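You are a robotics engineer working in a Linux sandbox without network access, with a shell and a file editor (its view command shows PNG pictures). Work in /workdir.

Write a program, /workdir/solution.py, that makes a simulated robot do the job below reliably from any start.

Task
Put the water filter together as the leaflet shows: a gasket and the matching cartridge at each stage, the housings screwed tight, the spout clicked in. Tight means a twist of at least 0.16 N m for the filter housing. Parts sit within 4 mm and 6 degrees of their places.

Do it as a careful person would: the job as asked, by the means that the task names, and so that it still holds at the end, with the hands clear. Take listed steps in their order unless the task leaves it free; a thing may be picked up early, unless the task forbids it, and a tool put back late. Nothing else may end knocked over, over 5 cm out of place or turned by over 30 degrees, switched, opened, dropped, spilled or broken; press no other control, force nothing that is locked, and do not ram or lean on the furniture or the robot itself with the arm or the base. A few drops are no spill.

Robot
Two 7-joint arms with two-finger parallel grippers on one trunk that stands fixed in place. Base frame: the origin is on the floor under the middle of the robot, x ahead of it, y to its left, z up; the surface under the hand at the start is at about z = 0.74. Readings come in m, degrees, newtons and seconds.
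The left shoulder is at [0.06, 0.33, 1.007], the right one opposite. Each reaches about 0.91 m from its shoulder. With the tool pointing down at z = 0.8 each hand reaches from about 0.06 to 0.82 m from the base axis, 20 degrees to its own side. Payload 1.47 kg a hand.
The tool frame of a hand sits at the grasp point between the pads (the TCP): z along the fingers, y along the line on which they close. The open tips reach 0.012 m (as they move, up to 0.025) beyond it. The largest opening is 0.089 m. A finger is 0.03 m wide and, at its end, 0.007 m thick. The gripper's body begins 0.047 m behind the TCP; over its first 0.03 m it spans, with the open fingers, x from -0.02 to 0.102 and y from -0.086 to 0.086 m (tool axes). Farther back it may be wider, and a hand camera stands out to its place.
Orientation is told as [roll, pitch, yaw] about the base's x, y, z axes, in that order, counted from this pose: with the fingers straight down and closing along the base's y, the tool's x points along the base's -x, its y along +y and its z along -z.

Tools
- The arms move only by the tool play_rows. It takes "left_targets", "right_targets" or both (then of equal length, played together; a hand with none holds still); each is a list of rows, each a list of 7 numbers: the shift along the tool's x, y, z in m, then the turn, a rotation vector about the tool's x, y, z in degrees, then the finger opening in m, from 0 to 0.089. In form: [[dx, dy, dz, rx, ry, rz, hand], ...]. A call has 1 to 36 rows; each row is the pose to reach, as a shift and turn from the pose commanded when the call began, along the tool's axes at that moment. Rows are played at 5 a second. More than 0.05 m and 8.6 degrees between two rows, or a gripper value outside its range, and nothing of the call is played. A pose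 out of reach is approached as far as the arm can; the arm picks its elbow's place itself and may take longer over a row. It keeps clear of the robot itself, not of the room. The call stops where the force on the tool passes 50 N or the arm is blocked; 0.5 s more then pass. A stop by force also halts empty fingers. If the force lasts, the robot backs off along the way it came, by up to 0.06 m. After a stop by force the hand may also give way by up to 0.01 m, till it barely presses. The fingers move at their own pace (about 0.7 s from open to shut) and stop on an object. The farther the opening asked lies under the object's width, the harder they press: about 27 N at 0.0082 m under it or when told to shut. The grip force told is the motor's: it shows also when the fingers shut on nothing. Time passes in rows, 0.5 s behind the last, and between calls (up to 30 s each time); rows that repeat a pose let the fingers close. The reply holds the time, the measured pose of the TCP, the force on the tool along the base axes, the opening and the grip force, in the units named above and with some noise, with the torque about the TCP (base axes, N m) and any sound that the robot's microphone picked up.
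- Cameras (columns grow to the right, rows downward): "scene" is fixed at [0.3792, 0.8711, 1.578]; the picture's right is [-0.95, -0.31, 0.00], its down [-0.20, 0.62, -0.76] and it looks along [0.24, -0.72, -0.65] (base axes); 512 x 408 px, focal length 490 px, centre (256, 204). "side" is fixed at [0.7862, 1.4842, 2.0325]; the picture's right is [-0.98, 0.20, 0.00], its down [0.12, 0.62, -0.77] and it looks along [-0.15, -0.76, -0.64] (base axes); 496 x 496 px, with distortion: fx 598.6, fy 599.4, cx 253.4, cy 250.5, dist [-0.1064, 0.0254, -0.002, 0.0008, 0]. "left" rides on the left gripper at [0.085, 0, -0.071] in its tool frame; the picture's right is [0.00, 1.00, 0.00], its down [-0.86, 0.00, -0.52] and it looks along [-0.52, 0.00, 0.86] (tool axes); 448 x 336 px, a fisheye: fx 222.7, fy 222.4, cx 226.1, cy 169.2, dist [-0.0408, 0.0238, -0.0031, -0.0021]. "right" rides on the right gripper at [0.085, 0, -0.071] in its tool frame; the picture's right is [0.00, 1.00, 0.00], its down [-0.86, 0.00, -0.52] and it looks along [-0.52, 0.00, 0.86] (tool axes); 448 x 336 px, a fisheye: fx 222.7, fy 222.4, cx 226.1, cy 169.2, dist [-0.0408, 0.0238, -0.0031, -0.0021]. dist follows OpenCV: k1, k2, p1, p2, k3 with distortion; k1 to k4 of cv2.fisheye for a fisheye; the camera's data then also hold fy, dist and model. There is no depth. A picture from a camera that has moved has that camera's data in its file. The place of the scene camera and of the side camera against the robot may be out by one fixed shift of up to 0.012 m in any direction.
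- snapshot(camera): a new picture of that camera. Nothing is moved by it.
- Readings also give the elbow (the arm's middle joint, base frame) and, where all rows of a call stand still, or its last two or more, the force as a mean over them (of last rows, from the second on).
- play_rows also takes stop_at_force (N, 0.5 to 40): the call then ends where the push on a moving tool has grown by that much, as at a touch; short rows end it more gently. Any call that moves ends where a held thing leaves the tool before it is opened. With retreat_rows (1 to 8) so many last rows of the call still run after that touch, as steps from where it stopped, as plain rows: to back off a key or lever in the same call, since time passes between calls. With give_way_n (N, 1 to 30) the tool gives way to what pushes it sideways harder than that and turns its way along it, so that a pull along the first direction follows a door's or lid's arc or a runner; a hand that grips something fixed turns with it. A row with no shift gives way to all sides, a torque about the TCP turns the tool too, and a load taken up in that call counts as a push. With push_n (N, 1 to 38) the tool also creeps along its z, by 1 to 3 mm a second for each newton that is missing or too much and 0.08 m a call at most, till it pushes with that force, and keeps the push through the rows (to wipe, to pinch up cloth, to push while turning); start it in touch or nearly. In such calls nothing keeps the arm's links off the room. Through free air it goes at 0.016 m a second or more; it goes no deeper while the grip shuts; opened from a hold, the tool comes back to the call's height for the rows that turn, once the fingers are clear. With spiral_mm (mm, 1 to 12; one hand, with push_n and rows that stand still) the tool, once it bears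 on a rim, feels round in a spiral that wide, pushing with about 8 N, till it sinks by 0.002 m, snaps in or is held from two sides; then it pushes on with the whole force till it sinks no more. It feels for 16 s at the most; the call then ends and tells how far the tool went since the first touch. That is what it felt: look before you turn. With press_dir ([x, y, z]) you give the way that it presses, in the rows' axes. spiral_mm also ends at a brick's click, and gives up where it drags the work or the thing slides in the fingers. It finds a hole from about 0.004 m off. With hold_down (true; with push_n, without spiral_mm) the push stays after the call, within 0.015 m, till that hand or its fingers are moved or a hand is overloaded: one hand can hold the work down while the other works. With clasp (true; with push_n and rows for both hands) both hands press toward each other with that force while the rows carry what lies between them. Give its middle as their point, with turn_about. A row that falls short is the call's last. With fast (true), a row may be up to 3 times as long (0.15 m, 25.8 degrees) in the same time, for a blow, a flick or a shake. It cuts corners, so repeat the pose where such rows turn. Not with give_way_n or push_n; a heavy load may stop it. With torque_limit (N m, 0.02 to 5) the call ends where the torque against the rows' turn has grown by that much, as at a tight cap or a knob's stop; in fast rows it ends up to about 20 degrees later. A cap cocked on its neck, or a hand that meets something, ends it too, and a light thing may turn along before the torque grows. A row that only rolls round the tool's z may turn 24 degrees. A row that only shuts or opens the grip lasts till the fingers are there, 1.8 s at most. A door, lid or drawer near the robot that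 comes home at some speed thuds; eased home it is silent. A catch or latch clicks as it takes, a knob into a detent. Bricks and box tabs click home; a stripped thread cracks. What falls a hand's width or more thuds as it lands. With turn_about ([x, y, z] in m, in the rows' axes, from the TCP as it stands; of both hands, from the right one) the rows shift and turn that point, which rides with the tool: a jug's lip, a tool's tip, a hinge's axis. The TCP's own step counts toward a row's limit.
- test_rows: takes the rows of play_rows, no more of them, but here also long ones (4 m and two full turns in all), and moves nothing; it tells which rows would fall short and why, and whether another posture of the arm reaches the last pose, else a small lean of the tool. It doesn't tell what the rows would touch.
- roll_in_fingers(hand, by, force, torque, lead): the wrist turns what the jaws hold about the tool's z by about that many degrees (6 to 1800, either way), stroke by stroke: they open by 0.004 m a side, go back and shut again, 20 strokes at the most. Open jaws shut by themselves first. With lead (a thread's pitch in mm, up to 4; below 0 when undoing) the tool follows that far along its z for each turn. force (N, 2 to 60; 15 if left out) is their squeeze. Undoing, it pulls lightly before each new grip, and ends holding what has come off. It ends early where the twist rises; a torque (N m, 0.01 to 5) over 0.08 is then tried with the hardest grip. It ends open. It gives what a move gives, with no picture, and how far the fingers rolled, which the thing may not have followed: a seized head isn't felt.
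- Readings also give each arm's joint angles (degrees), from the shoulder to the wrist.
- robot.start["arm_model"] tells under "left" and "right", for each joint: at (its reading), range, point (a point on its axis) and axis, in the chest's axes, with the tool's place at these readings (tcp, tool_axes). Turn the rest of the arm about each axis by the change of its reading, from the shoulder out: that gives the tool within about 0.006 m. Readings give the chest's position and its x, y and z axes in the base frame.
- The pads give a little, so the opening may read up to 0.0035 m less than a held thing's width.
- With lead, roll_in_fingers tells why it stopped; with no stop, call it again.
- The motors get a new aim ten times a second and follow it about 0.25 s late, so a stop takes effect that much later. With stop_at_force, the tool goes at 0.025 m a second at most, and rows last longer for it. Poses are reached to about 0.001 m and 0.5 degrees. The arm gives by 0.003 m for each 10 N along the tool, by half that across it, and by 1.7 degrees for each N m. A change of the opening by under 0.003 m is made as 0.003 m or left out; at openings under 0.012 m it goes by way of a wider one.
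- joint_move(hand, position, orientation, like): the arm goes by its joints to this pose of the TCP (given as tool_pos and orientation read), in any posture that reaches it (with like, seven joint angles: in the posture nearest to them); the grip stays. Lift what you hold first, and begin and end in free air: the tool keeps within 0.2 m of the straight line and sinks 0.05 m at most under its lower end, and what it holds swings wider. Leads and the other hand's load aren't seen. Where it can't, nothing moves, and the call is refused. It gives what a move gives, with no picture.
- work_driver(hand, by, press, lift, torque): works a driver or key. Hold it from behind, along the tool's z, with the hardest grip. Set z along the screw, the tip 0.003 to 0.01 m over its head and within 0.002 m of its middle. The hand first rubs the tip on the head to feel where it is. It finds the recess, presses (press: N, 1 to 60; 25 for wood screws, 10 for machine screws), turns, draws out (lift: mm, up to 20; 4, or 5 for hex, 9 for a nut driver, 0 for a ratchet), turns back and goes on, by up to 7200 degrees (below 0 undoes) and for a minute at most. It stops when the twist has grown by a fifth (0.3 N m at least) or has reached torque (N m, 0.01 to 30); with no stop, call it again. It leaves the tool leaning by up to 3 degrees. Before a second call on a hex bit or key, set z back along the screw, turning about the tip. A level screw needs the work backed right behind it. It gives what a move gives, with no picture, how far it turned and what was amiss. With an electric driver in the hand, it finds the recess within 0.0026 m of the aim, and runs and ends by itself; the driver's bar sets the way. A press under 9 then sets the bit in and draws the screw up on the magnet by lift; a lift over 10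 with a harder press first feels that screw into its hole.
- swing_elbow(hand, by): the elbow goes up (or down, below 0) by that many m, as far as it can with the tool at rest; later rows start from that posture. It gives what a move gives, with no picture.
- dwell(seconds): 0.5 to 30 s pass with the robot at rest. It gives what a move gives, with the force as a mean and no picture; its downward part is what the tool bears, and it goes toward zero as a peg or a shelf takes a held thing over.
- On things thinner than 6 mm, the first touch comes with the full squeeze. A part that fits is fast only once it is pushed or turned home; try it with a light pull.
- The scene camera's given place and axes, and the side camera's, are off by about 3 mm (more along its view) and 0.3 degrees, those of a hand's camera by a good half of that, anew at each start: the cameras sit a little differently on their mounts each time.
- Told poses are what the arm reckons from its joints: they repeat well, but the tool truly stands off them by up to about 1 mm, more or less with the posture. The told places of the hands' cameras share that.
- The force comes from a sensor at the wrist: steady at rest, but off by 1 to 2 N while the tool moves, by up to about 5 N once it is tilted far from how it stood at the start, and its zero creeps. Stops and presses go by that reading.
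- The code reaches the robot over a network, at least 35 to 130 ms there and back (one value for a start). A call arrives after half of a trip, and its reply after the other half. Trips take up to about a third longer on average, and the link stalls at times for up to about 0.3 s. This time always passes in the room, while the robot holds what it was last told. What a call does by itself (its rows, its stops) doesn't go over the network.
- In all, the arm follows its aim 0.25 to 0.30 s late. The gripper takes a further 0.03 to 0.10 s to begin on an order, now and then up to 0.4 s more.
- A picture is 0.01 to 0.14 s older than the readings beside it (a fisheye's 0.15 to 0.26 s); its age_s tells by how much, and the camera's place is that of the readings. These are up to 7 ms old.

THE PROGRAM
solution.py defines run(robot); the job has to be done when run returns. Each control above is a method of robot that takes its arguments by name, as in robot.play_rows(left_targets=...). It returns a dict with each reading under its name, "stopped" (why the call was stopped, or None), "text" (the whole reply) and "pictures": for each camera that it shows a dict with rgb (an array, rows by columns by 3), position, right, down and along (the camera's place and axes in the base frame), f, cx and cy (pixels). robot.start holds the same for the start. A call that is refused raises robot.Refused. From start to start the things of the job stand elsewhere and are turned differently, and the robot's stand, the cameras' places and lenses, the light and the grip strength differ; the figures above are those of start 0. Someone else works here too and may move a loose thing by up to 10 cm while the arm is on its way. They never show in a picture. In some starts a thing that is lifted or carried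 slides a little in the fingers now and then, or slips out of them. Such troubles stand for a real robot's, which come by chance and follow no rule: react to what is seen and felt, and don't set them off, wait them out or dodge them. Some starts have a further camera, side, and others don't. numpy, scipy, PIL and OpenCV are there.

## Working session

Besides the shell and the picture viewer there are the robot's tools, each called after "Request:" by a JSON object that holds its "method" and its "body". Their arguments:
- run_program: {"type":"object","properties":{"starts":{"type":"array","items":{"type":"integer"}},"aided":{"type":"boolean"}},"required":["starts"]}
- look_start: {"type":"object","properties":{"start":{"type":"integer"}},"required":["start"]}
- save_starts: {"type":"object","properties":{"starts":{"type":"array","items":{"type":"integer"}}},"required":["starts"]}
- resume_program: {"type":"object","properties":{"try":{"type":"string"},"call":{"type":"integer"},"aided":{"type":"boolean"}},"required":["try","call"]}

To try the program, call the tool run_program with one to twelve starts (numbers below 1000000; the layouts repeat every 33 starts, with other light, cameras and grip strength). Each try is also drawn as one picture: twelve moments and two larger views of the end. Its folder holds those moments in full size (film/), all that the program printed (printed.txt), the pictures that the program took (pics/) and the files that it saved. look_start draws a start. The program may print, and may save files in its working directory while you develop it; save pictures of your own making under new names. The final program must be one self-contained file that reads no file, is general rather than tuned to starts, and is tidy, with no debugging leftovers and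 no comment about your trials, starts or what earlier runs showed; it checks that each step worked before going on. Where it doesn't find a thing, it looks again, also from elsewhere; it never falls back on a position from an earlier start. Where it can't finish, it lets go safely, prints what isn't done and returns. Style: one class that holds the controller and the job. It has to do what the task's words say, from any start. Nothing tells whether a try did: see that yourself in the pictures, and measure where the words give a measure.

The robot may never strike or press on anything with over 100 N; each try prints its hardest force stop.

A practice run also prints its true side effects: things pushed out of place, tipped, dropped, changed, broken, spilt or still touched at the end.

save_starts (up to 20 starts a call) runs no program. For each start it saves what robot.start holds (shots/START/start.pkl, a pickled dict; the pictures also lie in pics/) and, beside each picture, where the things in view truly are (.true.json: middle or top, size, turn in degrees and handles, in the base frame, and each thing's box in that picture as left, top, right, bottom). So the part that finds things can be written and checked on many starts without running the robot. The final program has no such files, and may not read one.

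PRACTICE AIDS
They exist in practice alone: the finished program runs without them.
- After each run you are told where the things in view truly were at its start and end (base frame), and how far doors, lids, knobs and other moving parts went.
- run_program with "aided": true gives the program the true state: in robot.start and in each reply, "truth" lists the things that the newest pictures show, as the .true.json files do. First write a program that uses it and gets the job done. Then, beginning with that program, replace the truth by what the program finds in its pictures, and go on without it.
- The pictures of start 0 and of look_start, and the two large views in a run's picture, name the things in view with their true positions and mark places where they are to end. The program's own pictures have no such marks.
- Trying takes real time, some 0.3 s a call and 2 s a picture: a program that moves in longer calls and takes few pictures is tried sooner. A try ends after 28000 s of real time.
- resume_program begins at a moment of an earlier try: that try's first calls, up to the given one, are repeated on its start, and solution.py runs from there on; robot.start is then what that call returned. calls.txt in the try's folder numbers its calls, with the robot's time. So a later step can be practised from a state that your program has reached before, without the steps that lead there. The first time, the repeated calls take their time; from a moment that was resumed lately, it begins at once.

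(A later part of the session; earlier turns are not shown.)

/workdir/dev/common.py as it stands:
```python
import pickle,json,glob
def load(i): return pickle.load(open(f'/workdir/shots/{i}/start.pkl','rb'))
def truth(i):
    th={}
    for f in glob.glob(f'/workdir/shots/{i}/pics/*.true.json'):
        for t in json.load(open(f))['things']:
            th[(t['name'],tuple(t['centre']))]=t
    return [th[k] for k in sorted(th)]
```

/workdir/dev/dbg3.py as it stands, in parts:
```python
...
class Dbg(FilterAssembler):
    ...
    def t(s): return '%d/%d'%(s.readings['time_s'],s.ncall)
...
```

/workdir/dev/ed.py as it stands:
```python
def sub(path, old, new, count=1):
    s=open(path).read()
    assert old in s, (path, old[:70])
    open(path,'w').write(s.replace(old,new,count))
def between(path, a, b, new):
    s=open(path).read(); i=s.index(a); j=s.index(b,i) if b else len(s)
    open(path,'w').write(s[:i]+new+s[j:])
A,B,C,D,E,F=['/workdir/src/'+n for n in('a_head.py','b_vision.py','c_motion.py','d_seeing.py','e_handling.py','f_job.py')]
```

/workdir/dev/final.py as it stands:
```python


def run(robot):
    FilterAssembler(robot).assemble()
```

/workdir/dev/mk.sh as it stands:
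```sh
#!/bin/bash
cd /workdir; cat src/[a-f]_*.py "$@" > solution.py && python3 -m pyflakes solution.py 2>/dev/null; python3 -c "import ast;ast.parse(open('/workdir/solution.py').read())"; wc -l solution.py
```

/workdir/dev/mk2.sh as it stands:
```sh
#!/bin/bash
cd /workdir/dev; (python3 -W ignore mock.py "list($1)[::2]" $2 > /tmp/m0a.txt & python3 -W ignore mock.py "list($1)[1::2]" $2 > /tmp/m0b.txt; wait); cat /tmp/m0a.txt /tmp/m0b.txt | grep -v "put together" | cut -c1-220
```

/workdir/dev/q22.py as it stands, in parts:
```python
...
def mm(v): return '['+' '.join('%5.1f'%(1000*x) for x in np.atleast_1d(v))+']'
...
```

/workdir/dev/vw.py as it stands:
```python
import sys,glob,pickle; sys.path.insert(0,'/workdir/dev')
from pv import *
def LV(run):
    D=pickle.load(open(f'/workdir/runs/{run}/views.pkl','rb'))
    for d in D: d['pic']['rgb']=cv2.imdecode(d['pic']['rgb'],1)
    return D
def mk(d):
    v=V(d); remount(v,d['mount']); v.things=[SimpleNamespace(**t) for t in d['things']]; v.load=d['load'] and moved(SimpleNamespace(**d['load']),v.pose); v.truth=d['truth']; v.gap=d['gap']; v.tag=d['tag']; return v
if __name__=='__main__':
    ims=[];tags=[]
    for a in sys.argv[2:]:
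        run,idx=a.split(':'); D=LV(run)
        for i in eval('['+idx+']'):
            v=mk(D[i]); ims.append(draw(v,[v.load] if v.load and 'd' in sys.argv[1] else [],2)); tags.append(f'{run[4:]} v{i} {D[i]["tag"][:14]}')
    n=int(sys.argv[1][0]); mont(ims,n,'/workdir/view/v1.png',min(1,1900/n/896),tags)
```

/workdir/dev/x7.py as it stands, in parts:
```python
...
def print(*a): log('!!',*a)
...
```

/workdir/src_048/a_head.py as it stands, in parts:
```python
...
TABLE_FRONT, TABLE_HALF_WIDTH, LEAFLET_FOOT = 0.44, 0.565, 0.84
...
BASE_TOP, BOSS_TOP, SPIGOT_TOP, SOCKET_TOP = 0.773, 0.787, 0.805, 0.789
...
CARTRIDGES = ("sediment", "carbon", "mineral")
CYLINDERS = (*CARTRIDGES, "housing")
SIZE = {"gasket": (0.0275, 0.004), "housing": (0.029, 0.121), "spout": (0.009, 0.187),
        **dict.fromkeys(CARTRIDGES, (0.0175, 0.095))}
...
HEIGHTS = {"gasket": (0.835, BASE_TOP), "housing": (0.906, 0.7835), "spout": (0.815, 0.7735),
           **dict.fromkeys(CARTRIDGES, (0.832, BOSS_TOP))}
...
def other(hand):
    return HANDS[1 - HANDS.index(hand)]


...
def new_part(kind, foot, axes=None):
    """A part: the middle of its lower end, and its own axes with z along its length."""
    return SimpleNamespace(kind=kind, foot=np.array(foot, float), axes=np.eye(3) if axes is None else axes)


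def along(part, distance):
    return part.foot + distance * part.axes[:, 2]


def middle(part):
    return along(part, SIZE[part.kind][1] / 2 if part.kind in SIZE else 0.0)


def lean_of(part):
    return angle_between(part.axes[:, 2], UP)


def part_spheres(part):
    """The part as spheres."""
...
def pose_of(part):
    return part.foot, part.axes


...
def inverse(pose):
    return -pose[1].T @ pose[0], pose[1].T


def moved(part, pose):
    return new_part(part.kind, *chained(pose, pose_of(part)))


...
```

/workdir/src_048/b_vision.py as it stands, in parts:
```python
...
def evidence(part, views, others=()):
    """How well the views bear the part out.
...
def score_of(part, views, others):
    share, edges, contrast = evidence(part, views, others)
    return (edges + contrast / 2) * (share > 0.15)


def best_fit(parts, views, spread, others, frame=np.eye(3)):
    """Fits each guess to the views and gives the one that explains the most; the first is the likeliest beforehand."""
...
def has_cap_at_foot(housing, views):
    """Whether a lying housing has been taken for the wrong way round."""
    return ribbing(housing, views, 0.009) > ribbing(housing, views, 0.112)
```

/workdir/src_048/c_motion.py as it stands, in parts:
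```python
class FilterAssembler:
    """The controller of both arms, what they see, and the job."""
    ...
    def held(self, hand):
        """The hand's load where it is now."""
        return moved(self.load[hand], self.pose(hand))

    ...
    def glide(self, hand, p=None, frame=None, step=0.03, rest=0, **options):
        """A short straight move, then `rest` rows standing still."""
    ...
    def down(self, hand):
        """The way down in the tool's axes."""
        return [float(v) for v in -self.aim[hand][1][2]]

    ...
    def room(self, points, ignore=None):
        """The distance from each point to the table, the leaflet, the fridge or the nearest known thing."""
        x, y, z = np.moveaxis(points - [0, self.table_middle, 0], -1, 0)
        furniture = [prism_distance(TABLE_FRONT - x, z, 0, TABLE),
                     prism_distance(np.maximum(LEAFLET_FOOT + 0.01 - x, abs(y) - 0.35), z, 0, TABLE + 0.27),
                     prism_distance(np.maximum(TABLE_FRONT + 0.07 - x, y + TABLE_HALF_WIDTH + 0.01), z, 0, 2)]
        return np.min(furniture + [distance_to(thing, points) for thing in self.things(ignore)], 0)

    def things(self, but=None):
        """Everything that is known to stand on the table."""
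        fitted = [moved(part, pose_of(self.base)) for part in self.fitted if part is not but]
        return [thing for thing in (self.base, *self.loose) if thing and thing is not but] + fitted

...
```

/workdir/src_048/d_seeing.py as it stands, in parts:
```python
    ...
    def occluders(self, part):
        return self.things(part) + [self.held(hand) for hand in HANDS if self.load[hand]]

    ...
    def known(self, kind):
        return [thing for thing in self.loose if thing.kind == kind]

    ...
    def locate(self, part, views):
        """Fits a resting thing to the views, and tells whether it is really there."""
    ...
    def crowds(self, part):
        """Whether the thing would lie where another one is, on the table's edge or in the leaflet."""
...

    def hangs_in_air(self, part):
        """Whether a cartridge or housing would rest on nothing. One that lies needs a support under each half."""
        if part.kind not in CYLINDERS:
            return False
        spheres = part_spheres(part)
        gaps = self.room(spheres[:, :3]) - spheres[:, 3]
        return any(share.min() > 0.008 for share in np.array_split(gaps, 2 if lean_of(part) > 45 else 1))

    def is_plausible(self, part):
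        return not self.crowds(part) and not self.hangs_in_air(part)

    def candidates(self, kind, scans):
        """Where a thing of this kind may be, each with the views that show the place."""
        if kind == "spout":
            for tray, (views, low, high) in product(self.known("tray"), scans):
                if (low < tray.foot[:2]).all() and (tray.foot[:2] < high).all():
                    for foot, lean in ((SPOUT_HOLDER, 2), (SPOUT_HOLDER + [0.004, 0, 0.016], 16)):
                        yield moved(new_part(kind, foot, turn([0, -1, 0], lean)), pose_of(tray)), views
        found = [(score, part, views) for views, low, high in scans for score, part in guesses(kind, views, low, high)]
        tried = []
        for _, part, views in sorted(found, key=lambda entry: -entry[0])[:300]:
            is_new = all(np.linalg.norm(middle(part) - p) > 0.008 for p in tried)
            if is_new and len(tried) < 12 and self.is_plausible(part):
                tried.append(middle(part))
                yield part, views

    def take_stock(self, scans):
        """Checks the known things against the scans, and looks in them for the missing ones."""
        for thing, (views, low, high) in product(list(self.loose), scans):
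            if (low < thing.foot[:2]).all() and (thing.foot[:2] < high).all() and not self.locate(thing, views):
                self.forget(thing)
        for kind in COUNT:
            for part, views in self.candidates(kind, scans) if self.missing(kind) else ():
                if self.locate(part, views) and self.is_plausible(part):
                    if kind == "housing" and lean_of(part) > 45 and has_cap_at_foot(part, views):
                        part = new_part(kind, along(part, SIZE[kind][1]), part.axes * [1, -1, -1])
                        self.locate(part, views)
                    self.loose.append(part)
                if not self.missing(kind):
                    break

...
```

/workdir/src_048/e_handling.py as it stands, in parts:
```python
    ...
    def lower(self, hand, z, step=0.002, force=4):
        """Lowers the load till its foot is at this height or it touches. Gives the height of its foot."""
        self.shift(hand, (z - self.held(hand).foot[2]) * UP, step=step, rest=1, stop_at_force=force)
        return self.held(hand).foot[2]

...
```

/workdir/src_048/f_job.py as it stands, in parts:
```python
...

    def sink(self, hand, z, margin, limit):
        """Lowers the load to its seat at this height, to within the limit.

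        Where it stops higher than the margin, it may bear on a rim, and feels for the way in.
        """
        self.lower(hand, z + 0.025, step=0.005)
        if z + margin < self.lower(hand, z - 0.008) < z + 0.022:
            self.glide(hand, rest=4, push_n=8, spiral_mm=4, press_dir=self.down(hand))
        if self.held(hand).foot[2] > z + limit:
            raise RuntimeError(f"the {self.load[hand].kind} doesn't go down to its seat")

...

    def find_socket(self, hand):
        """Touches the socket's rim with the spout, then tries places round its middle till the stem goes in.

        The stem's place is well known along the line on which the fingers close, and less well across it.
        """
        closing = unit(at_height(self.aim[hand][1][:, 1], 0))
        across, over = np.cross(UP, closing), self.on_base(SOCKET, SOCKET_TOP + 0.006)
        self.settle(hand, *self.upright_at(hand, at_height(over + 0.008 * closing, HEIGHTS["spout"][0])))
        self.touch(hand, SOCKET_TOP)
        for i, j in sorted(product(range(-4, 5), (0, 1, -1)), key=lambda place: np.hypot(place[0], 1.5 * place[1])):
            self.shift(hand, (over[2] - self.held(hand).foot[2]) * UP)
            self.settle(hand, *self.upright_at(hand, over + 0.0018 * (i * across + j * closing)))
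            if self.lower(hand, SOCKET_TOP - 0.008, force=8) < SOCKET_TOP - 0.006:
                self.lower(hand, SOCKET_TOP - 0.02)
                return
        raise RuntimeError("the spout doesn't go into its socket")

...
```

```bash
cd /workdir && sed -n 139,152p runs/049_start315/log.txt | cut -c1-170; grep -B4 -A14 "housing slipped" runs/049_start316/log.txt | grep -v "NO [34]" | cut -c1-170; cd dev && python3 -W ignore vw.py 3 049_start315:76,78,79,85,86,91
```

```text
     v71 housing OK 1 ev 0.63 0.74 0.62 sc 1.05 [747.1 -324.3 804.5] tilt 0.0
     v72 housing OK 1 ev 0.76 0.84 0.63 sc 1.15 [747.0 -324.7 804.5] tilt 0.0
   487/378 grip right housing lean 10 twist 230 gap 0.0581 28.1 miss [0.1 -0.0 0.6] Fz -0.3
   490/381 play_rows STOP stopped in row 8 (right hand): the held thing left the tool; the commanded pose is now the measured one
!! Trouble: the housing slipped out of the fingers.
     v75 base OK 1 ev 0.52 0.92 0.83 sc 1.34 [645.2 -62.4 740.0] tilt 0.0
     v75 housing NO 2 ev 0.86 0.32 -0.20 sc 0.22 [644.0 55.0 841.3] tilt 3.8
   506/393 scan (-0.35, (15, 55, 95), 0.34, 0.7) {}
     v78 tray OK 3 ev 0.72 0.90 0.81 sc 1.31 [722.3 -412.4 740.0] tilt 0.0
     v78 housing OK 3 ev 0.99 0.81 0.58 sc 1.10 [752.2 -411.3 804.5] tilt 0.0
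     v78 housing OK 3 ev 0.98 0.67 0.33 sc 0.84 [710.4 -511.5 774.4] tilt 90.1
     v78 spout OK 3 ev 0.99 0.59 0.40 sc 0.79 [668.2 -373.1 836.7] tilt 1.6
     v78 housing OK 3 ev 0.99 0.50 0.35 sc 0.68 [740.3 -321.0 772.2] tilt 87.7
     v79 housing OK 1 ev 0.68 0.79 0.74 sc 1.16 [751.4 -413.2 804.5] tilt 0.0
     v52 housing OK 1 ev 0.33 0.90 0.96 sc 1.38 [769.1 -248.5 804.5] tilt 0.0
     v53 housing OK 1 ev 0.33 0.79 0.72 sc 1.15 [768.5 -248.7 804.5] tilt 0.0
   378/282 grip right housing lean 25 twist 206 gap 0.058 27.6 miss [0.4 0.5 -0.0] Fz -0.6
   380/285 play_rows STOP stopped in row 5 (right hand): the held thing left the tool; the commanded pose is now the measured one
!! Trouble: the housing slipped out of the fingers.
     v56 base OK 1 ev 0.57 0.93 0.73 sc 1.29 [646.6 35.8 740.0] tilt 0.0
     v56 housing NO 2 ev 0.86 0.32 -0.08 sc 0.28 [645.5 155.4 843.0] tilt 4.5
   400/297 scan (-0.35, (15, 55, 95), 0.34, 0.7) {}
     v59 tray OK 3 ev 0.78 0.81 0.74 sc 1.18 [709.4 -337.4 740.0] tilt 0.0
     v59 housing OK 3 ev 0.99 0.81 0.49 sc 1.06 [640.4 -410.8 804.5] tilt 0.0
     v59 housing OK 3 ev 0.97 0.83 0.44 sc 1.06 [738.4 -345.3 804.5] tilt 0.0
     v59 spout OK 3 ev 0.99 0.52 0.21 sc 0.63 [669.8 -282.2 837.0] tilt 2.0
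     v59 housing OK 3 ev 0.99 0.78 0.49 sc 1.03 [766.2 -247.6 804.5] tilt 0.0
     v60 housing OK 1 ev 0.33 0.81 0.95 sc 1.28 [766.4 -247.0 804.5] tilt 0.0
     v61 housing OK 1 ev 0.33 0.92 0.58 sc 1.21 [766.1 -247.4 804.5] tilt 0.0
   425/318 grip right housing lean 25 twist 174 gap 0.058 28.4 miss [0.8 -0.1 0.8] Fz 0.4
   438/322 lower to [726.0] got [526.3 150.7 741.0] F [0.1, -1.0, -0.6] gap 0.058 27.5 lean 25 twist 163
       fit_load v62 1 1 score 1.07 tilt 0.3
       fit_load v62 1 1 score 1.07 tilt 0.3
```

View /workdir/view/v1.png

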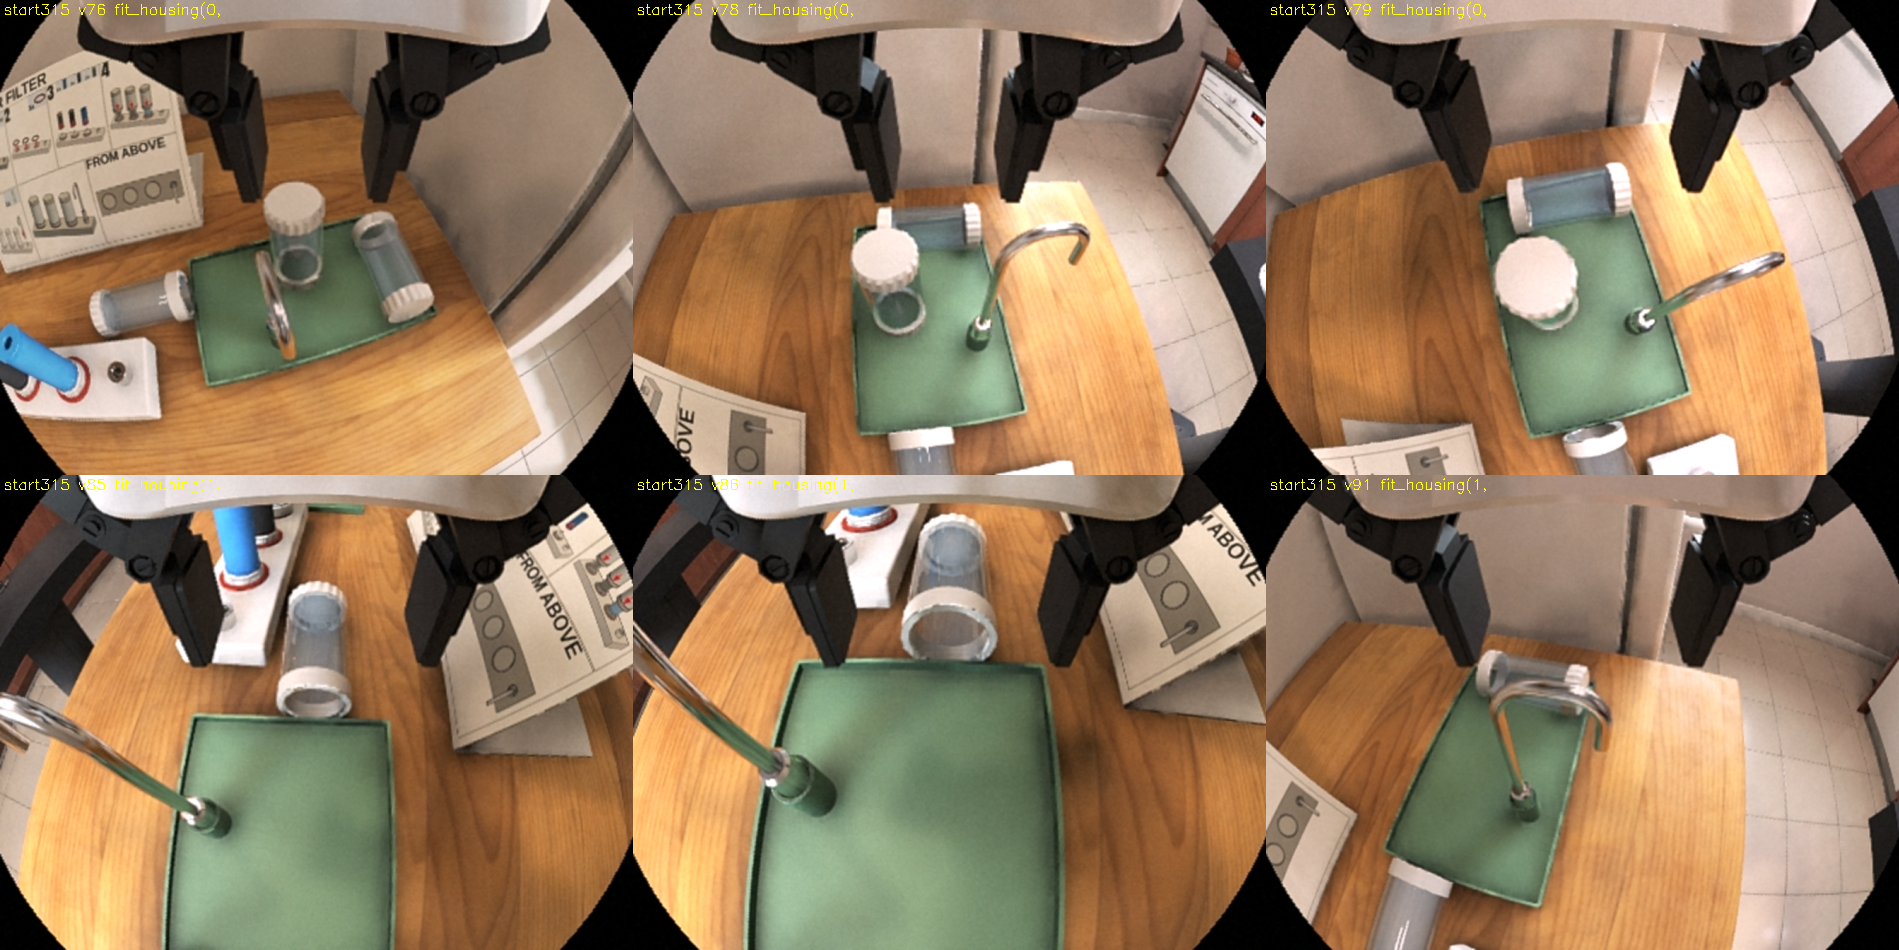

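```bash
cd /workdir/dev && cat q22.py; echo ------; cat q25.py; echo -----; cat pv.py | head -40; ls -la q22_*.pkl sv.pkl all.pkl; grep -l "45/45\|sv.pkl" *.py
```

```text
import sys,pickle,time,glob,re; sys.path.insert(0,'/workdir/dev')
import common
from vw import LV, mk
exec(''.join(open(f).read() for f in sorted(glob.glob('/workdir/src/[a-f]_*.py'))))
np.set_printoptions(precision=3,suppress=True,linewidth=220)
def mm(v): return '['+' '.join('%5.1f'%(1000*x) for x in np.atleast_1d(v))+']'
if sys.argv[1]=='collect':
    out=[]
    for f in sorted(glob.glob('/workdir/runs/%s_*/views.pkl'%sys.argv[2])):
        run=f.split('/')[-2]; D=pickle.load(open(f,'rb')); L=open(f.replace('views.pkl','log.txt')).read()
        seen=[]
        for m in re.finditer(r'(\d+)/(\d+) scan \(([-\d.]+),(.*)',L):
            c=int(m[2]); n=4 if '120' in m[4] else 3
            idx=[i for i,d in enumerate(D) if int(d['t'].split('/')[1])>c][:n]
            if len(idx)<n: continue
            y=D[idx[0]]['things'][0]['foot'][1]+float(m[3])
            T={tuple(t['centre']):t for i in idx for t in D[i]['truth'] if ('housing' in t['name'] or 'cartr' in t['name']) and t['centre'][2]>0.7 and abs(t['centre'][1]-y)<0.2 and (8<t['tilt']<172 or t['centre'][2]>0.85)}
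            for c_,t in T.items():
                key=(m[3],n,tuple(np.round(np.array(c_)*100)))
                if key in seen: continue
                seen.append(key); out.append((run,idx[0],[D[i] for i in idx],t,y))
    pickle.dump(out,open('q22_%s.pkl'%sys.argv[2],'wb'))
class R:
    def __init__(s,i): s.start={k:v for k,v in common.load(i).items() if k!='pictures'}
if sys.argv[1]=='find':
    for run,i,D,t,y in pickle.load(open('q22_%s.pkl'%sys.argv[2],'rb')):
        for d in D:
            if d['pic']['rgb'].ndim<3: d['pic']['rgb']=cv2.imdecode(d['pic']['rgb'],1)
        vs=[mk(d) for d in D]; c=np.array(t['centre'],float); things=vs[-1].things
        kind='housing' if 'housing' in t['name'] else t['name'].split()[0]
        s=FilterAssembler(R(int(run.split('start')[1])%33)); s.base=things[0]; s.table_middle=s.base.foot[1]
        s.loose=[x for x in things[1:] if not(x.kind==kind and np.linalg.norm(middle(x)-c)<0.04)]
        s.fitted=[moved(x,inverse(pose_of(s.base))) for x in s.loose if x.kind in CARTRIDGES and abs(x.foot[2]-BOSS_TOP)<0.002]; s.loose=[x for x in s.loose if not(x.kind in CARTRIDGES and abs(x.foot[2]-BOSS_TOP)<0.002)]; n=len(s.loose)
        N=3 if kind=='housing' else 1; s.missing=lambda k: (k==kind)*(N+(N>1)-len(s.known(k)))
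        t0=time.process_time(); lo,hi=np.array([TABLE_FRONT+0.005,y-0.2]),np.array([LEAFLET_FOOT+0.02,y+0.2])
        G=guesses(kind,vs,lo,hi); rank=[j for j,(sc,g) in enumerate(G) if np.linalg.norm(middle(g)-c)<0.012 and abs(lean_of(g)-t['tilt'])<12][:3]
        old=list(s.loose); s.take_stock([(vs,lo,hi)]); new=[x for x in s.loose if not any(x is o for o in old)]
        r=[]
        for g in new:
            P=s.plans(g,None,110) if np.linalg.norm(middle(g)-c)<0.02 else []
            Q=s.plans(g,s.stands(kind)[0],110) if P and s.stands(kind) else []
            u=min((u for d in D for u in d['truth'] if kind in u['name']),key=lambda u:np.linalg.norm(middle(g)-u['centre'])); e=np.linalg.norm(middle(g)-u['centre'])*1000
            r.append(('*' if np.linalg.norm(np.subtract(u['centre'],c))<0.01 else '')+'%s e%.0f t%.0f pl %d/%d'%('GHOST' if e>6 else '',e,lean_of(g),len(P),len(Q)))
        print(run[9:],i,len(vs),kind[:3],[int(1000*v) for v in c],t['tilt'],'rk',rank[:1],*r,sep='|')
------
import sys,pickle,time,glob,re; sys.path.insert(0,'/workdir/dev')
import common
from vw import mk
exec(''.join(open(f).read() for f in sorted(glob.glob('/workdir/src/[a-f]_*.py'))))
def mm(v): return '['+' '.join('%.0f'%(1000*x) for x in np.atleast_1d(v))+']'
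class R:
    def __init__(s,i): s.start={k:v for k,v in common.load(i).items() if k!='pictures'}
F={}
for f in sorted(glob.glob('/workdir/runs/0[234]*/views.pkl')):
    if int(f.split('/')[-2][:3])>=25: F[f.split('/')[-2].split('_')[1]]=f if len(open(f.replace('views.pkl','log.txt')).read().split('survey'))>1 else F.get(f.split('/')[-2].split('_')[1])
for f in [f for f in F.values() if f][int(sys.argv[1])::2]:
    run=f.split('/')[-2]; D=[d for d in pickle.load(open(f,'rb')) if d['tag'].startswith('survey')]
    r=[d for d in D if d['hand']=='right'][-3:]; l=[d for d in D if d['hand']=='left' and len(d['things'])==1][-3:]
    for d in r+l: d['pic']['rgb']=cv2.imdecode(d['pic']['rgb'],1)
    s=FilterAssembler(R(int(run.split('start')[1])%33)); s.base=mk(l[-1]).things[0]; s.table_middle=m=s.base.foot[1]
    scans=[([mk(d) for d in g],np.array([TABLE_FRONT+0.005,m+o-0.2]),np.array([LEAFLET_FOOT+0.02,m+o+0.2])) for g,o in((r,-0.35),(l,0.35))]
    t0=time.process_time(); s.take_stock(scans); T=[t for d in r+l for t in d['truth']]; bad=[]; worst=0
    for g in s.loose:
        if g.kind=='tray' or not T: continue
        c=middle(g)-0.028*g.axes[:,0]*(g.kind=='spout'); u=min((u for u in T if g.kind in u['name']),key=lambda u:np.linalg.norm(c-u['centre']),default=None)
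        if u is None: continue
        e=np.linalg.norm(c-u['centre']); worst=max(worst,e); wrong=False
        if g.kind=='housing' and u['tilt']>45: wrong=abs(lean_of(g)-u['tilt'])>4
        if e>0.006 or wrong: bad.append((g.kind,mm(c-u['centre']),round(lean_of(g))))
    print(run[9:],'cpu %.0f worst %.0f'%(time.process_time()-t0,worst*1000),[k for k in COUNT if s.missing(k)] or '',bad or '',end='; ',flush=True)
-----
import sys,time; sys.path.insert(0,'/workdir/dev')
from ds import *
exec(open('/workdir/src/a_head.py').read()+open('/workdir/src/b_vision.py').read())
np.set_printoptions(precision=3,suppress=True,linewidth=220)
def V(d):
    v=new_view(d['pic'],d['pose'],d['gap']); v.hand=d['hand']; return v
def cmap(v):
    m=v.maps; im=m['white'][...,None]*[255,255,255]+m['green'][...,None]*[0,160,0]+m['red'][...,None]*[255,0,0]+m['blue'][...,None]*[0,0,255]+m['black'][...,None]*[200,0,200]
    return im*(0.4+0.6*v.free[...,None])+(1-v.free[...,None])*40
def masked(v): return v.rgb*(0.6+0.4*v.free[...,None])+(1-v.free[...,None])*[0,0,70]
def draw(v,parts,sc=2,shape=None,im=None):
    im=cv2.resize(np.clip(v.rgb if im is None else im,0,255).astype(np.uint8),None,fx=sc,fy=sc,interpolation=cv2.INTER_CUBIC)
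    for p in parts:
        P,o,sh=outline(SHAPES[p.kind],p.foot,p.axes,v.eye)
        for u in project(v,P[sh]): cv2.circle(im,tuple(int(round(x*16)) for x in (u+0.5)*sc-0.5),16,(0,255,255),-1,cv2.LINE_AA,4)
    return im
def tbase(D):
    b=[t for t in alltruth(D) if 'base' in t['name']][0]; return new_part('base',at_height(b['centre'],TABLE))
def tparts(D):
    out=[]
    for t in alltruth(D):
        n=t['name']; c=np.array(t['centre'],float)
        k=next((k for k in list(SIZE)+['tray','base'] if k in n),None)
        if k is None: continue
        if k=='spout': p=new_part(k,at_height(c,t['foot_top_z'][0])+0.031*heading(t['yaw']+90),turn(UP,t['yaw']+90)@turn([0,-1,0],2))
        elif k in('tray','base'): p=new_part(k,at_height(c,TABLE),turn(UP,t['yaw']+90))
        else: p=new_part(k,c-UP*SIZE[k][1]/2)
        p.tilt=t['tilt']; out.append(p)
    return out
def calviews(D):
    vs=[V(d) for d in D]
    for v,d in zip(vs,D): v.tag=d['tag']
    for h in HANDS:
        b=tbase(D); c=[v for v in vs if v.hand==h and v.tag in('cal','find')]
        m=refine(b,c,(.01,.01,.0007,.2,.2,3),reaches=(8,5,3,2,2),camera_spread=1)
        for v in vs:
            if v.hand==h and v.tag not in('cal','find'): remount(v,m)
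    return vs
def ptilt(p): return angle_between(p.axes[:,2],UP)
def oldview(f):
-rw-r--r-- 1 agent agent 1018129771 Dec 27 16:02 all.pkl
-rw-r--r-- 1 agent agent   31258059 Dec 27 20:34 q22_042.pkl
-rw-r--r-- 1 agent agent   26923923 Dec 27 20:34 q22_043.pkl
-rw-r--r-- 1 agent agent   10887654 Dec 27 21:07 q22_044.pkl
-rw-r--r-- 1 agent agent     557977 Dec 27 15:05 sv.pkl
sv.py
```

```bash
cd /workdir/dev && (for r in 042 044; do python3 -W ignore q22.py find $r; done > /tmp/old_a.txt & python3 -W ignore q22.py find 043 > /tmp/old_b.txt; wait) && python3 - <<'EOF'
from ed import *
between(F,"    def sink(self","    def find_socket",'''    def sink(self, hand, z):
        """Lowers the load towards its seat at this height. Gives how far above that it stops."""
        self.lower(hand, z + 0.025, step=0.005)
        return self.lower(hand, z - 0.008) - z

    def put_cartridge_in(self, hand, _):
        """A cartridge that bears on the spigot feels for the way in."""
        if 0.007 < self.sink(hand, BOSS_TOP) < 0.022:
            self.glide(hand, rest=4, push_n=8, spiral_mm=4, press_dir=self.down(hand))
        if self.held(hand).foot[2] > BOSS_TOP + 0.007:
            raise RuntimeError("the cartridge doesn't go down to its seat")

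    def put_housing_on(self, hand, _):
        """A housing that is down over its cartridge stays there; screwing it on shows whether it has met its thread."""
        if self.sink(hand, HEIGHTS["housing"][1]) > 0.05:
            raise RuntimeError("the housing doesn't go over its cartridge")

''')
sub(D,'''                    if kind == "housing" and lean_of(part) > 45 and has_cap_at_foot(part, views):
                        part = new_part(kind, along(part, SIZE[kind][1]), part.axes * [1, -1, -1])
                        self.locate(part, views)
                    self.loose.append(part)
''','''                    self.loose.append(self.sort_ends(part, views) if kind == "housing" and lean_of(part) > 45 else part)
''')
sub(D,'''    def take_stock(self''','''    def sort_ends(self, housing, views):
        """A lying housing as it really lies. Its white ends look much alike, so one may be taken for the other."""
        length, others = SIZE["housing"][1], self.occluders(housing)
        in_line = [new_part("housing", along(housing, way * (length - 0.016)), housing.axes) for way in (1, -1)]
        in_line = [part for part in in_line if self.locate(part, views) and self.is_plausible(part)]
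        housing = max([housing, *in_line], key=lambda part: score_of(part, views, others))
        if has_cap_at_foot(housing, views):
            housing = new_part("housing", along(housing, length), housing.axes * [1, -1, -1])
            self.locate(housing, views)
        return housing

    def take_stock(self''')
EOF
cat > q26.py <<'EOF'
import sys,pickle; sys.path.insert(0,'/workdir/dev')
import common
from vw import LV, mk
exec(''.join(open(f).read() for f in sorted(glob.glob('/workdir/src/[a-f]_*.py'))) if (glob:=__import__('glob')) else '')
class R:
    def __init__(s,i): s.start={k:v for k,v in common.load(i).items() if k!='pictures'}
D=LV('049_start315'); vs=[mk(D[i]) for i in (76,77,78)]; T=vs[-1].things
s=FilterAssembler(R(315%33)); s.base=T[0]; s.table_middle=m=s.base.foot[1]; s.loose=[t for t in T[1:] if t.kind in('tray','spout','housing')]
s.fitted=[moved(x,inverse(pose_of(s.base))) for x in T[1:] if x.kind in CARTRIDGES+('gasket',)]
lo,hi=np.array([TABLE_FRONT+0.005,m-0.55]),np.array([LEAFLET_FOOT+0.02,m-0.15]); print(lo,hi)
s.take_stock([(vs,lo,hi)])
for h in s.known('housing'): print(middle(h),h.axes[:,2],evidence(h,vs,s.things(h)))
EOF
python3 -W ignore q26.py;  (for r in 042 044; do python3 -W ignore q22.py find $r; done > /tmp/new_a.txt & python3 -W ignore q22.py find 043 > /tmp/new_b.txt; wait); wc -l /tmp/old_?.txt; diff /tmp/old_a.txt /tmp/new_a.txt; diff /tmp/old_b.txt /tmp/new_b.txt; grep -c GHOST /tmp/new_?.txt
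```

```text
[ 0.445 -0.612] [ 0.86  -0.212]
[ 0.752 -0.411  0.804] [ 0. -0.  1.] (np.float64(0.9915966386554622), np.float64(0.8097942666348841), np.float64(0.581869237354611))
[ 0.71  -0.512  0.774] [-1.     0.014 -0.002] (np.float64(0.9833333333333333), np.float64(0.6694930430044208), np.float64(0.3320071094385097))
[ 0.732 -0.214  0.77 ] [-0.059  0.998  0.003] (np.float64(0.9619047619047619), np.float64(0.6943228407957708), np.float64(0.511855388127494))
Still running in the background as job /tmp/bash_jobs.1000/02c2f73e627e (pid 15301).
```

```bash
cat /tmp/bash_jobs.1000/02c2f73e627e/stdout | tail -n +5; cat /tmp/bash_jobs.1000/02c2f73e627e/stderr
```

```text
  67 /tmp/old_a.txt
  39 /tmp/old_b.txt
 106 total
19c19
< 12|95|3|hou|[557, 64, 787]|110|rk|[2]|* e1 t111 pl 26/14
---
> 12|95|3|hou|[557, 64, 787]|110|rk|[2]|*GHOST e104 t68 pl 0/0
35,36c35,36
< 6|77|3|hou|[459, 162, 768]|90|rk|[]| e2 t90 pl 0/0
< 6|77|3|hou|[523, 221, 769]|90|rk|[0]|* e2 t90 pl 42/29
---
> 6|77|3|hou|[459, 162, 768]|90|rk|[]|*GHOST e67 t89 pl 0/0
> 6|77|3|hou|[523, 221, 769]|90|rk|[0]|GHOST e67 t89 pl 0/0
/tmp/new_a.txt:3
/tmp/new_b.txt:1
```

```bash
cd /workdir/dev && python3 - <<'EOF'
s=open('q22.py').read()
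s=s.replace("if sys.argv[1]=='find':","""_se=FilterAssembler.sort_ends
def se(self,h,views):
    L=[h]+[new_part("housing", along(h, way * 0.105), h.axes) for way in (1, -1)]
    L=[L[0]]+[p for p in L[1:] if self.locate(p,views) and self.is_plausible(p)]
    if len(L)>1: print('    ALT',*['%s t%d %.2f %.2f %.2f;'%(mm(middle(p)),lean_of(p),*evidence(p,views,self.things())) for p in L])
    return _se(self,h,views)
FilterAssembler.sort_ends=se
if sys.argv[1]=='find':""")
open('q22b.py','w').write(s)
EOF
(for r in 042 044; do python3 -W ignore q22b.py find $r; done > /tmp/new_a.txt & python3 -W ignore q22b.py find 043 > /tmp/new_b.txt; wait); grep -h -A1 ALT /tmp/new_?.txt | grep -v "^--"
```

```text
    ALT [557.2  90.7 786.4] t111 0.99 0.63 0.26; [462.5  73.6 750.2] t110 0.99 0.52 0.29;
0|76|4|hou|[558, 91, 787]|111|rk|[5]|* e1 t111 pl 26/10
    ALT [632.8 213.6 784.4] t105 0.99 0.73 0.53; [593.9 304.9 755.8] t104 0.99 0.59 0.31;
0|98|3|hou|[555, 154, 786]|109|rk|[5]| e2 t106 pl 0/0
    ALT [632.8 213.6 784.4] t105 0.99 0.73 0.53; [593.9 304.9 755.8] t104 0.99 0.59 0.31;
0|98|3|hou|[634, 213, 783]|106|rk|[0]|* e2 t106 pl 12/5
    ALT [632.7 214.2 783.5] t106 0.99 0.76 0.42; [594.6 305.5 754.5] t105 0.99 0.55 0.30;
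0|108|4|hou|[555, 154, 786]|109|rk|[116]| e2 t106 pl 0/0|* e1 t110 pl 32/12
    ALT [632.7 214.2 783.5] t106 0.99 0.76 0.42; [594.6 305.5 754.5] t105 0.99 0.55 0.30;
0|108|4|hou|[634, 213, 783]|106|rk|[0]|* e2 t106 pl 6/3| e1 t110 pl 0/0
    ALT [469.7 430.6 769.8] t88 0.92 0.88 0.43; [566.5 465.3 769.1] t88 0.99 0.58 0.27;
10|106|3|hou|[466, 431, 768]|91|rk|[0]|* e1 t90 pl 22/13
    ALT [556.5  62.9 787.0] t110 0.99 0.71 0.23; [460.3  70.4 749.2] t111 0.99 0.66 0.34;
12|95|3|hou|[557, 64, 787]|110|rk|[2]|*GHOST e104 t68 pl 0/0
    ALT [555.9  62.8 788.8] t108 0.99 0.64 0.25; [459.4  69.2 753.4] t110 0.99 0.48 0.32;
12|104|4|hou|[557, 64, 787]|110|rk|[5]|* e2 t109 pl 24/14
    ALT [547.4  16.1 784.8] t109 0.99 0.67 0.28; [454.6  45.2 751.3] t109 0.99 0.59 0.30;
14|85|3|hou|[548, 16, 785]|109|rk|[0]|* e1 t109 pl 30/14
    ALT [548.0  16.3 785.9] t109 0.99 0.64 0.29; [455.0  45.9 750.7] t110 0.99 0.57 0.34;
14|94|4|hou|[548, 16, 785]|109|rk|[3]|* e1 t109 pl 30/14
    ALT [549.4  12.0 785.0] t108 0.99 0.59 0.44; [462.2 -31.8 754.0] t106 0.99 0.54 0.28;
17|94|4|hou|[550, 13, 785]|108|rk|[0]|* e1 t109 pl 32/6
    ALT [523.6 222.8 771.3] t90 0.99 0.80 0.48; [511.2 119.7 770.3] t89 0.34 0.90 0.31;
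6|77|3|hou|[459, 162, 768]|90|rk|[]|*GHOST e67 t89 pl 0/0
    ALT [523.6 222.8 771.3] t90 0.99 0.80 0.48; [511.2 119.7 770.3] t89 0.34 0.90 0.31;
6|77|3|hou|[523, 221, 769]|90|rk|[0]|GHOST e67 t89 pl 0/0
    ALT [594.7 198.7 787.0] t110 0.99 0.77 0.55; [577.0 293.0 751.5] t110 0.99 0.55 0.31;
6|112|3|hou|[451, 156, 768]|90|rk|[]| e1 t110 pl 0/0
    ALT [594.7 198.7 787.0] t110 0.99 0.77 0.55; [577.0 293.0 751.5] t110 0.99 0.55 0.31;
6|112|3|hou|[595, 199, 786]|110|rk|[0]|* e1 t110 pl 15/6
    ALT [556.4  31.9 788.7] t112 0.99 0.65 0.28; [461.5  46.0 747.7] t112 0.99 0.54 0.30;
14|39|3|hou|[556, 32, 787]|111|rk|[0]|* e2 t113 pl 28/14
    ALT [557.5 121.2 789.7] t110 0.99 0.69 0.42; [462.3 113.0 751.9] t109 0.99 0.48 0.28;
14|47|4|hou|[556, 32, 787]|111|rk|[1]| e2 t110 pl 0/0|* e1 t111 pl 20/9
    ALT [557.5 121.2 789.7] t110 0.99 0.69 0.42; [462.3 113.0 751.9] t109 0.99 0.48 0.28;
14|47|4|hou|[559, 122, 788]|111|rk|[0]|* e2 t110 pl 20/9
    ALT [558.6 121.3 789.2] t111 0.99 0.72 0.37; [463.8 112.5 750.9] t112 0.99 0.51 0.31;
14|59|3|hou|[559, 122, 788]|111|rk|[1]| e3 t91 pl 0/0|* e1 t111 pl 20/7
    ALT [561.8 -45.0 787.2] t113 0.99 0.62 0.39; [467.8 -38.1 746.6] t112 0.99 0.49 0.27;
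17|47|4|hou|[508, -146, 769]|90|rk|[0]|* e1 t90 pl 40/27| e2 t114 pl 0/0
    ALT [561.8 -45.0 787.2] t113 0.99 0.62 0.39; [467.8 -38.1 746.6] t112 0.99 0.49 0.27;
17|47|4|hou|[563, -45, 789]|113|rk|[7]| e1 t90 pl 0/0|* e2 t114 pl 30/14
    ALT [709.3 198.6 779.2] t94 0.99 0.71 0.55; [721.1 301.4 768.7] t94 0.95 0.50 0.33;
12|96|3|hou|[712, 199, 777]|94|rk|[0]|* e3 t95 pl 16/8
    ALT [510.1 218.7 771.7] t91 0.99 0.79 0.58; [603.9 258.6 766.2] t92 0.95 0.57 0.31;
17|61|3|hou|[509, 220, 769]|90|rk|[0]|* e3 t88 pl 42/29
    ALT [625.1 120.2 780.8] t90 0.99 0.68 0.48; [603.9 220.7 779.6] t91 0.99 0.52 0.27;
17|84|3|hou|[627, 119, 781]|90|rk|[3]|* e2 t90 pl 12/0
    ALT [501.8 279.3 770.2] t91 0.91 0.77 0.45; [587.9 334.2 766.3] t93 0.98 0.56 0.24;
23|112|3|hou|[500, 277, 769]|89|rk|[1]| e2 t90 pl 0/0|* e3 t89 pl 12/12
    ALT [501.8 279.3 770.2] t91 0.91 0.77 0.45; [587.9 334.2 766.3] t93 0.98 0.56 0.24;
23|112|3|hou|[462, 340, 768]|89|rk|[0]|* e2 t90 pl 0/0| e3 t89 pl 0/0
    ALT [501.9 279.2 770.2] t91 0.91 0.76 0.46; [588.3 333.7 766.9] t92 0.97 0.54 0.25;
23|117|3|hou|[462, 347, 768]|89|rk|[0]|* e2 t91 pl 2/0| e3 t89 pl 0/0
```

```bash
cd /workdir/dev && python3 - <<'EOF'
from ed import *
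between(D,"    def hangs_in_air(self","    def candidates(self",'''    def rests_well(self, part):
        """Whether a cartridge or housing is neither sunk in nor in the air; one that lies needs two supports."""
        spheres = part_spheres(part)
        gaps = self.room(spheres[:, :3]) - spheres[:, 3]
        return gaps.min() > -0.012 and all(half.min() < 0.008 for half in np.array_split(gaps, 1 + (lean_of(part) > 45)))

    def is_plausible(self, part):
        return not self.crowds(part) and (part.kind not in CYLINDERS or self.rests_well(part))

''')
sub(D,'''        return gaps.min() > -0.012 and all(half.min() < 0.008 for half in np.array_split(gaps, 1 + (lean_of(part) > 45)))
''','''        halves = np.array_split(gaps, 2 if lean_of(part) > 45 else 1)
        return gaps.min() > -0.012 and all(half.min() < 0.008 for half in halves)
''')
between(D,"    def sort_ends(self","    def take_stock(self",'''    def sort_ends(self, housing, views):
        """A lying housing as it really lies. Its white ends look much alike, so one may be taken for the other."""
        length = SIZE["housing"][1]
        in_line = [new_part("housing", along(housing, way * (length - 0.016)), housing.axes) for way in (1, -1)]
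        in_line = [part for part in in_line if self.locate(part, views) and self.is_plausible(part)]
        housing = best_fit([housing, *in_line], views, np.zeros(6), self.things())
        if has_cap_at_foot(housing, views):
            housing = new_part("housing", along(housing, length), housing.axes * [1, -1, -1])
            self.locate(housing, views)
        return housing

''')
EOF
python3 -W ignore q26.py; (for r in 042 044; do python3 -W ignore q22.py find $r; done > /tmp/new_a.txt & python3 -W ignore q22.py find 043 > /tmp/new_b.txt; wait); diff /tmp/old_a.txt /tmp/new_a.txt; diff /tmp/old_b.txt /tmp/new_b.txt; grep -h GHOST /tmp/new_?.txt
```

```text
[ 0.445 -0.612] [ 0.86  -0.212]
[ 0.752 -0.411  0.804] [ 0. -0.  1.] (np.float64(0.9915966386554622), np.float64(0.8097942666348841), np.float64(0.581869237354611))
[ 0.71  -0.512  0.774] [-1.     0.014 -0.002] (np.float64(0.9833333333333333), np.float64(0.6694930430044208), np.float64(0.3320071094385097))
[ 0.732 -0.214  0.77 ] [-0.059  0.998  0.003] (np.float64(0.9619047619047619), np.float64(0.6943228407957708), np.float64(0.511855388127494))
6|90|3|hou|[723, -154, 789]|113|rk|[1]|*GHOST e6 t113 pl 1/0
```

```bash
cd /workdir/dev && (python3 -W ignore q25.py 0 > /tmp/a.txt & python3 -W ignore q25.py 1 > /tmp/b.txt; wait); cat /tmp/a.txt /tmp/b.txt | tr ';' '\n' | awk '{n++} /\[/{print} END{print n" surveys"}'; cd /workdir; awk 'length>120' src/*.py; dev/mk2.sh "range(1,33,8)" | cut -c1-130; dev/mk.sh dev/final.py; python3 dev/lint.py; rm -rf src_050; cp -r src src_050; cp solution.py final_050.py
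```

```text
69 surveys
1 [-177] t 691 cpu 7 gL:8 gL:0 gL:0 mL:10 cL:0 sL:0 hR:18 hL:0 hR:10 hL:0 hR:21 RELAY(75) hR:0 hR:0 sR:2
17 [] t 650 cpu 6 gL:16 gL:4 gL:0 mL:18 cL:10 sL:0 hR:10 hL:0 hR:0 hR:0 hR:10 hR:0 sR:2
9 [11] t 690 cpu 8 gL:0 gL:0 gL:0 mL:10 cL:0 sL:10 hR:25 hL:0 hR:18 hL:0 hR:0 RELAY(89) hR:10 hR:0 sR:2
25 [-179] t 687 cpu 8 gL:4 gL:0 gL:0 mL:10 cL:0 sL:0 hR:18 hL:0 hR:10 hL:0 hR:0 RELAY(89) hR:0 hR:0 sR:2
1629 solution.py
unused run
no such set() unused set()
long lines 0
```

```bash
cd /workdir && cmp solution.py final_050.py && echo same && python3 dev/lint.py; wc -l solution.py; ls runs | tail -5
```

```text
same
unused run
no such set() unused set()
long lines 0
1629 solution.py
049_start318
049_start319
049_start320
049_start321
049_start322
```

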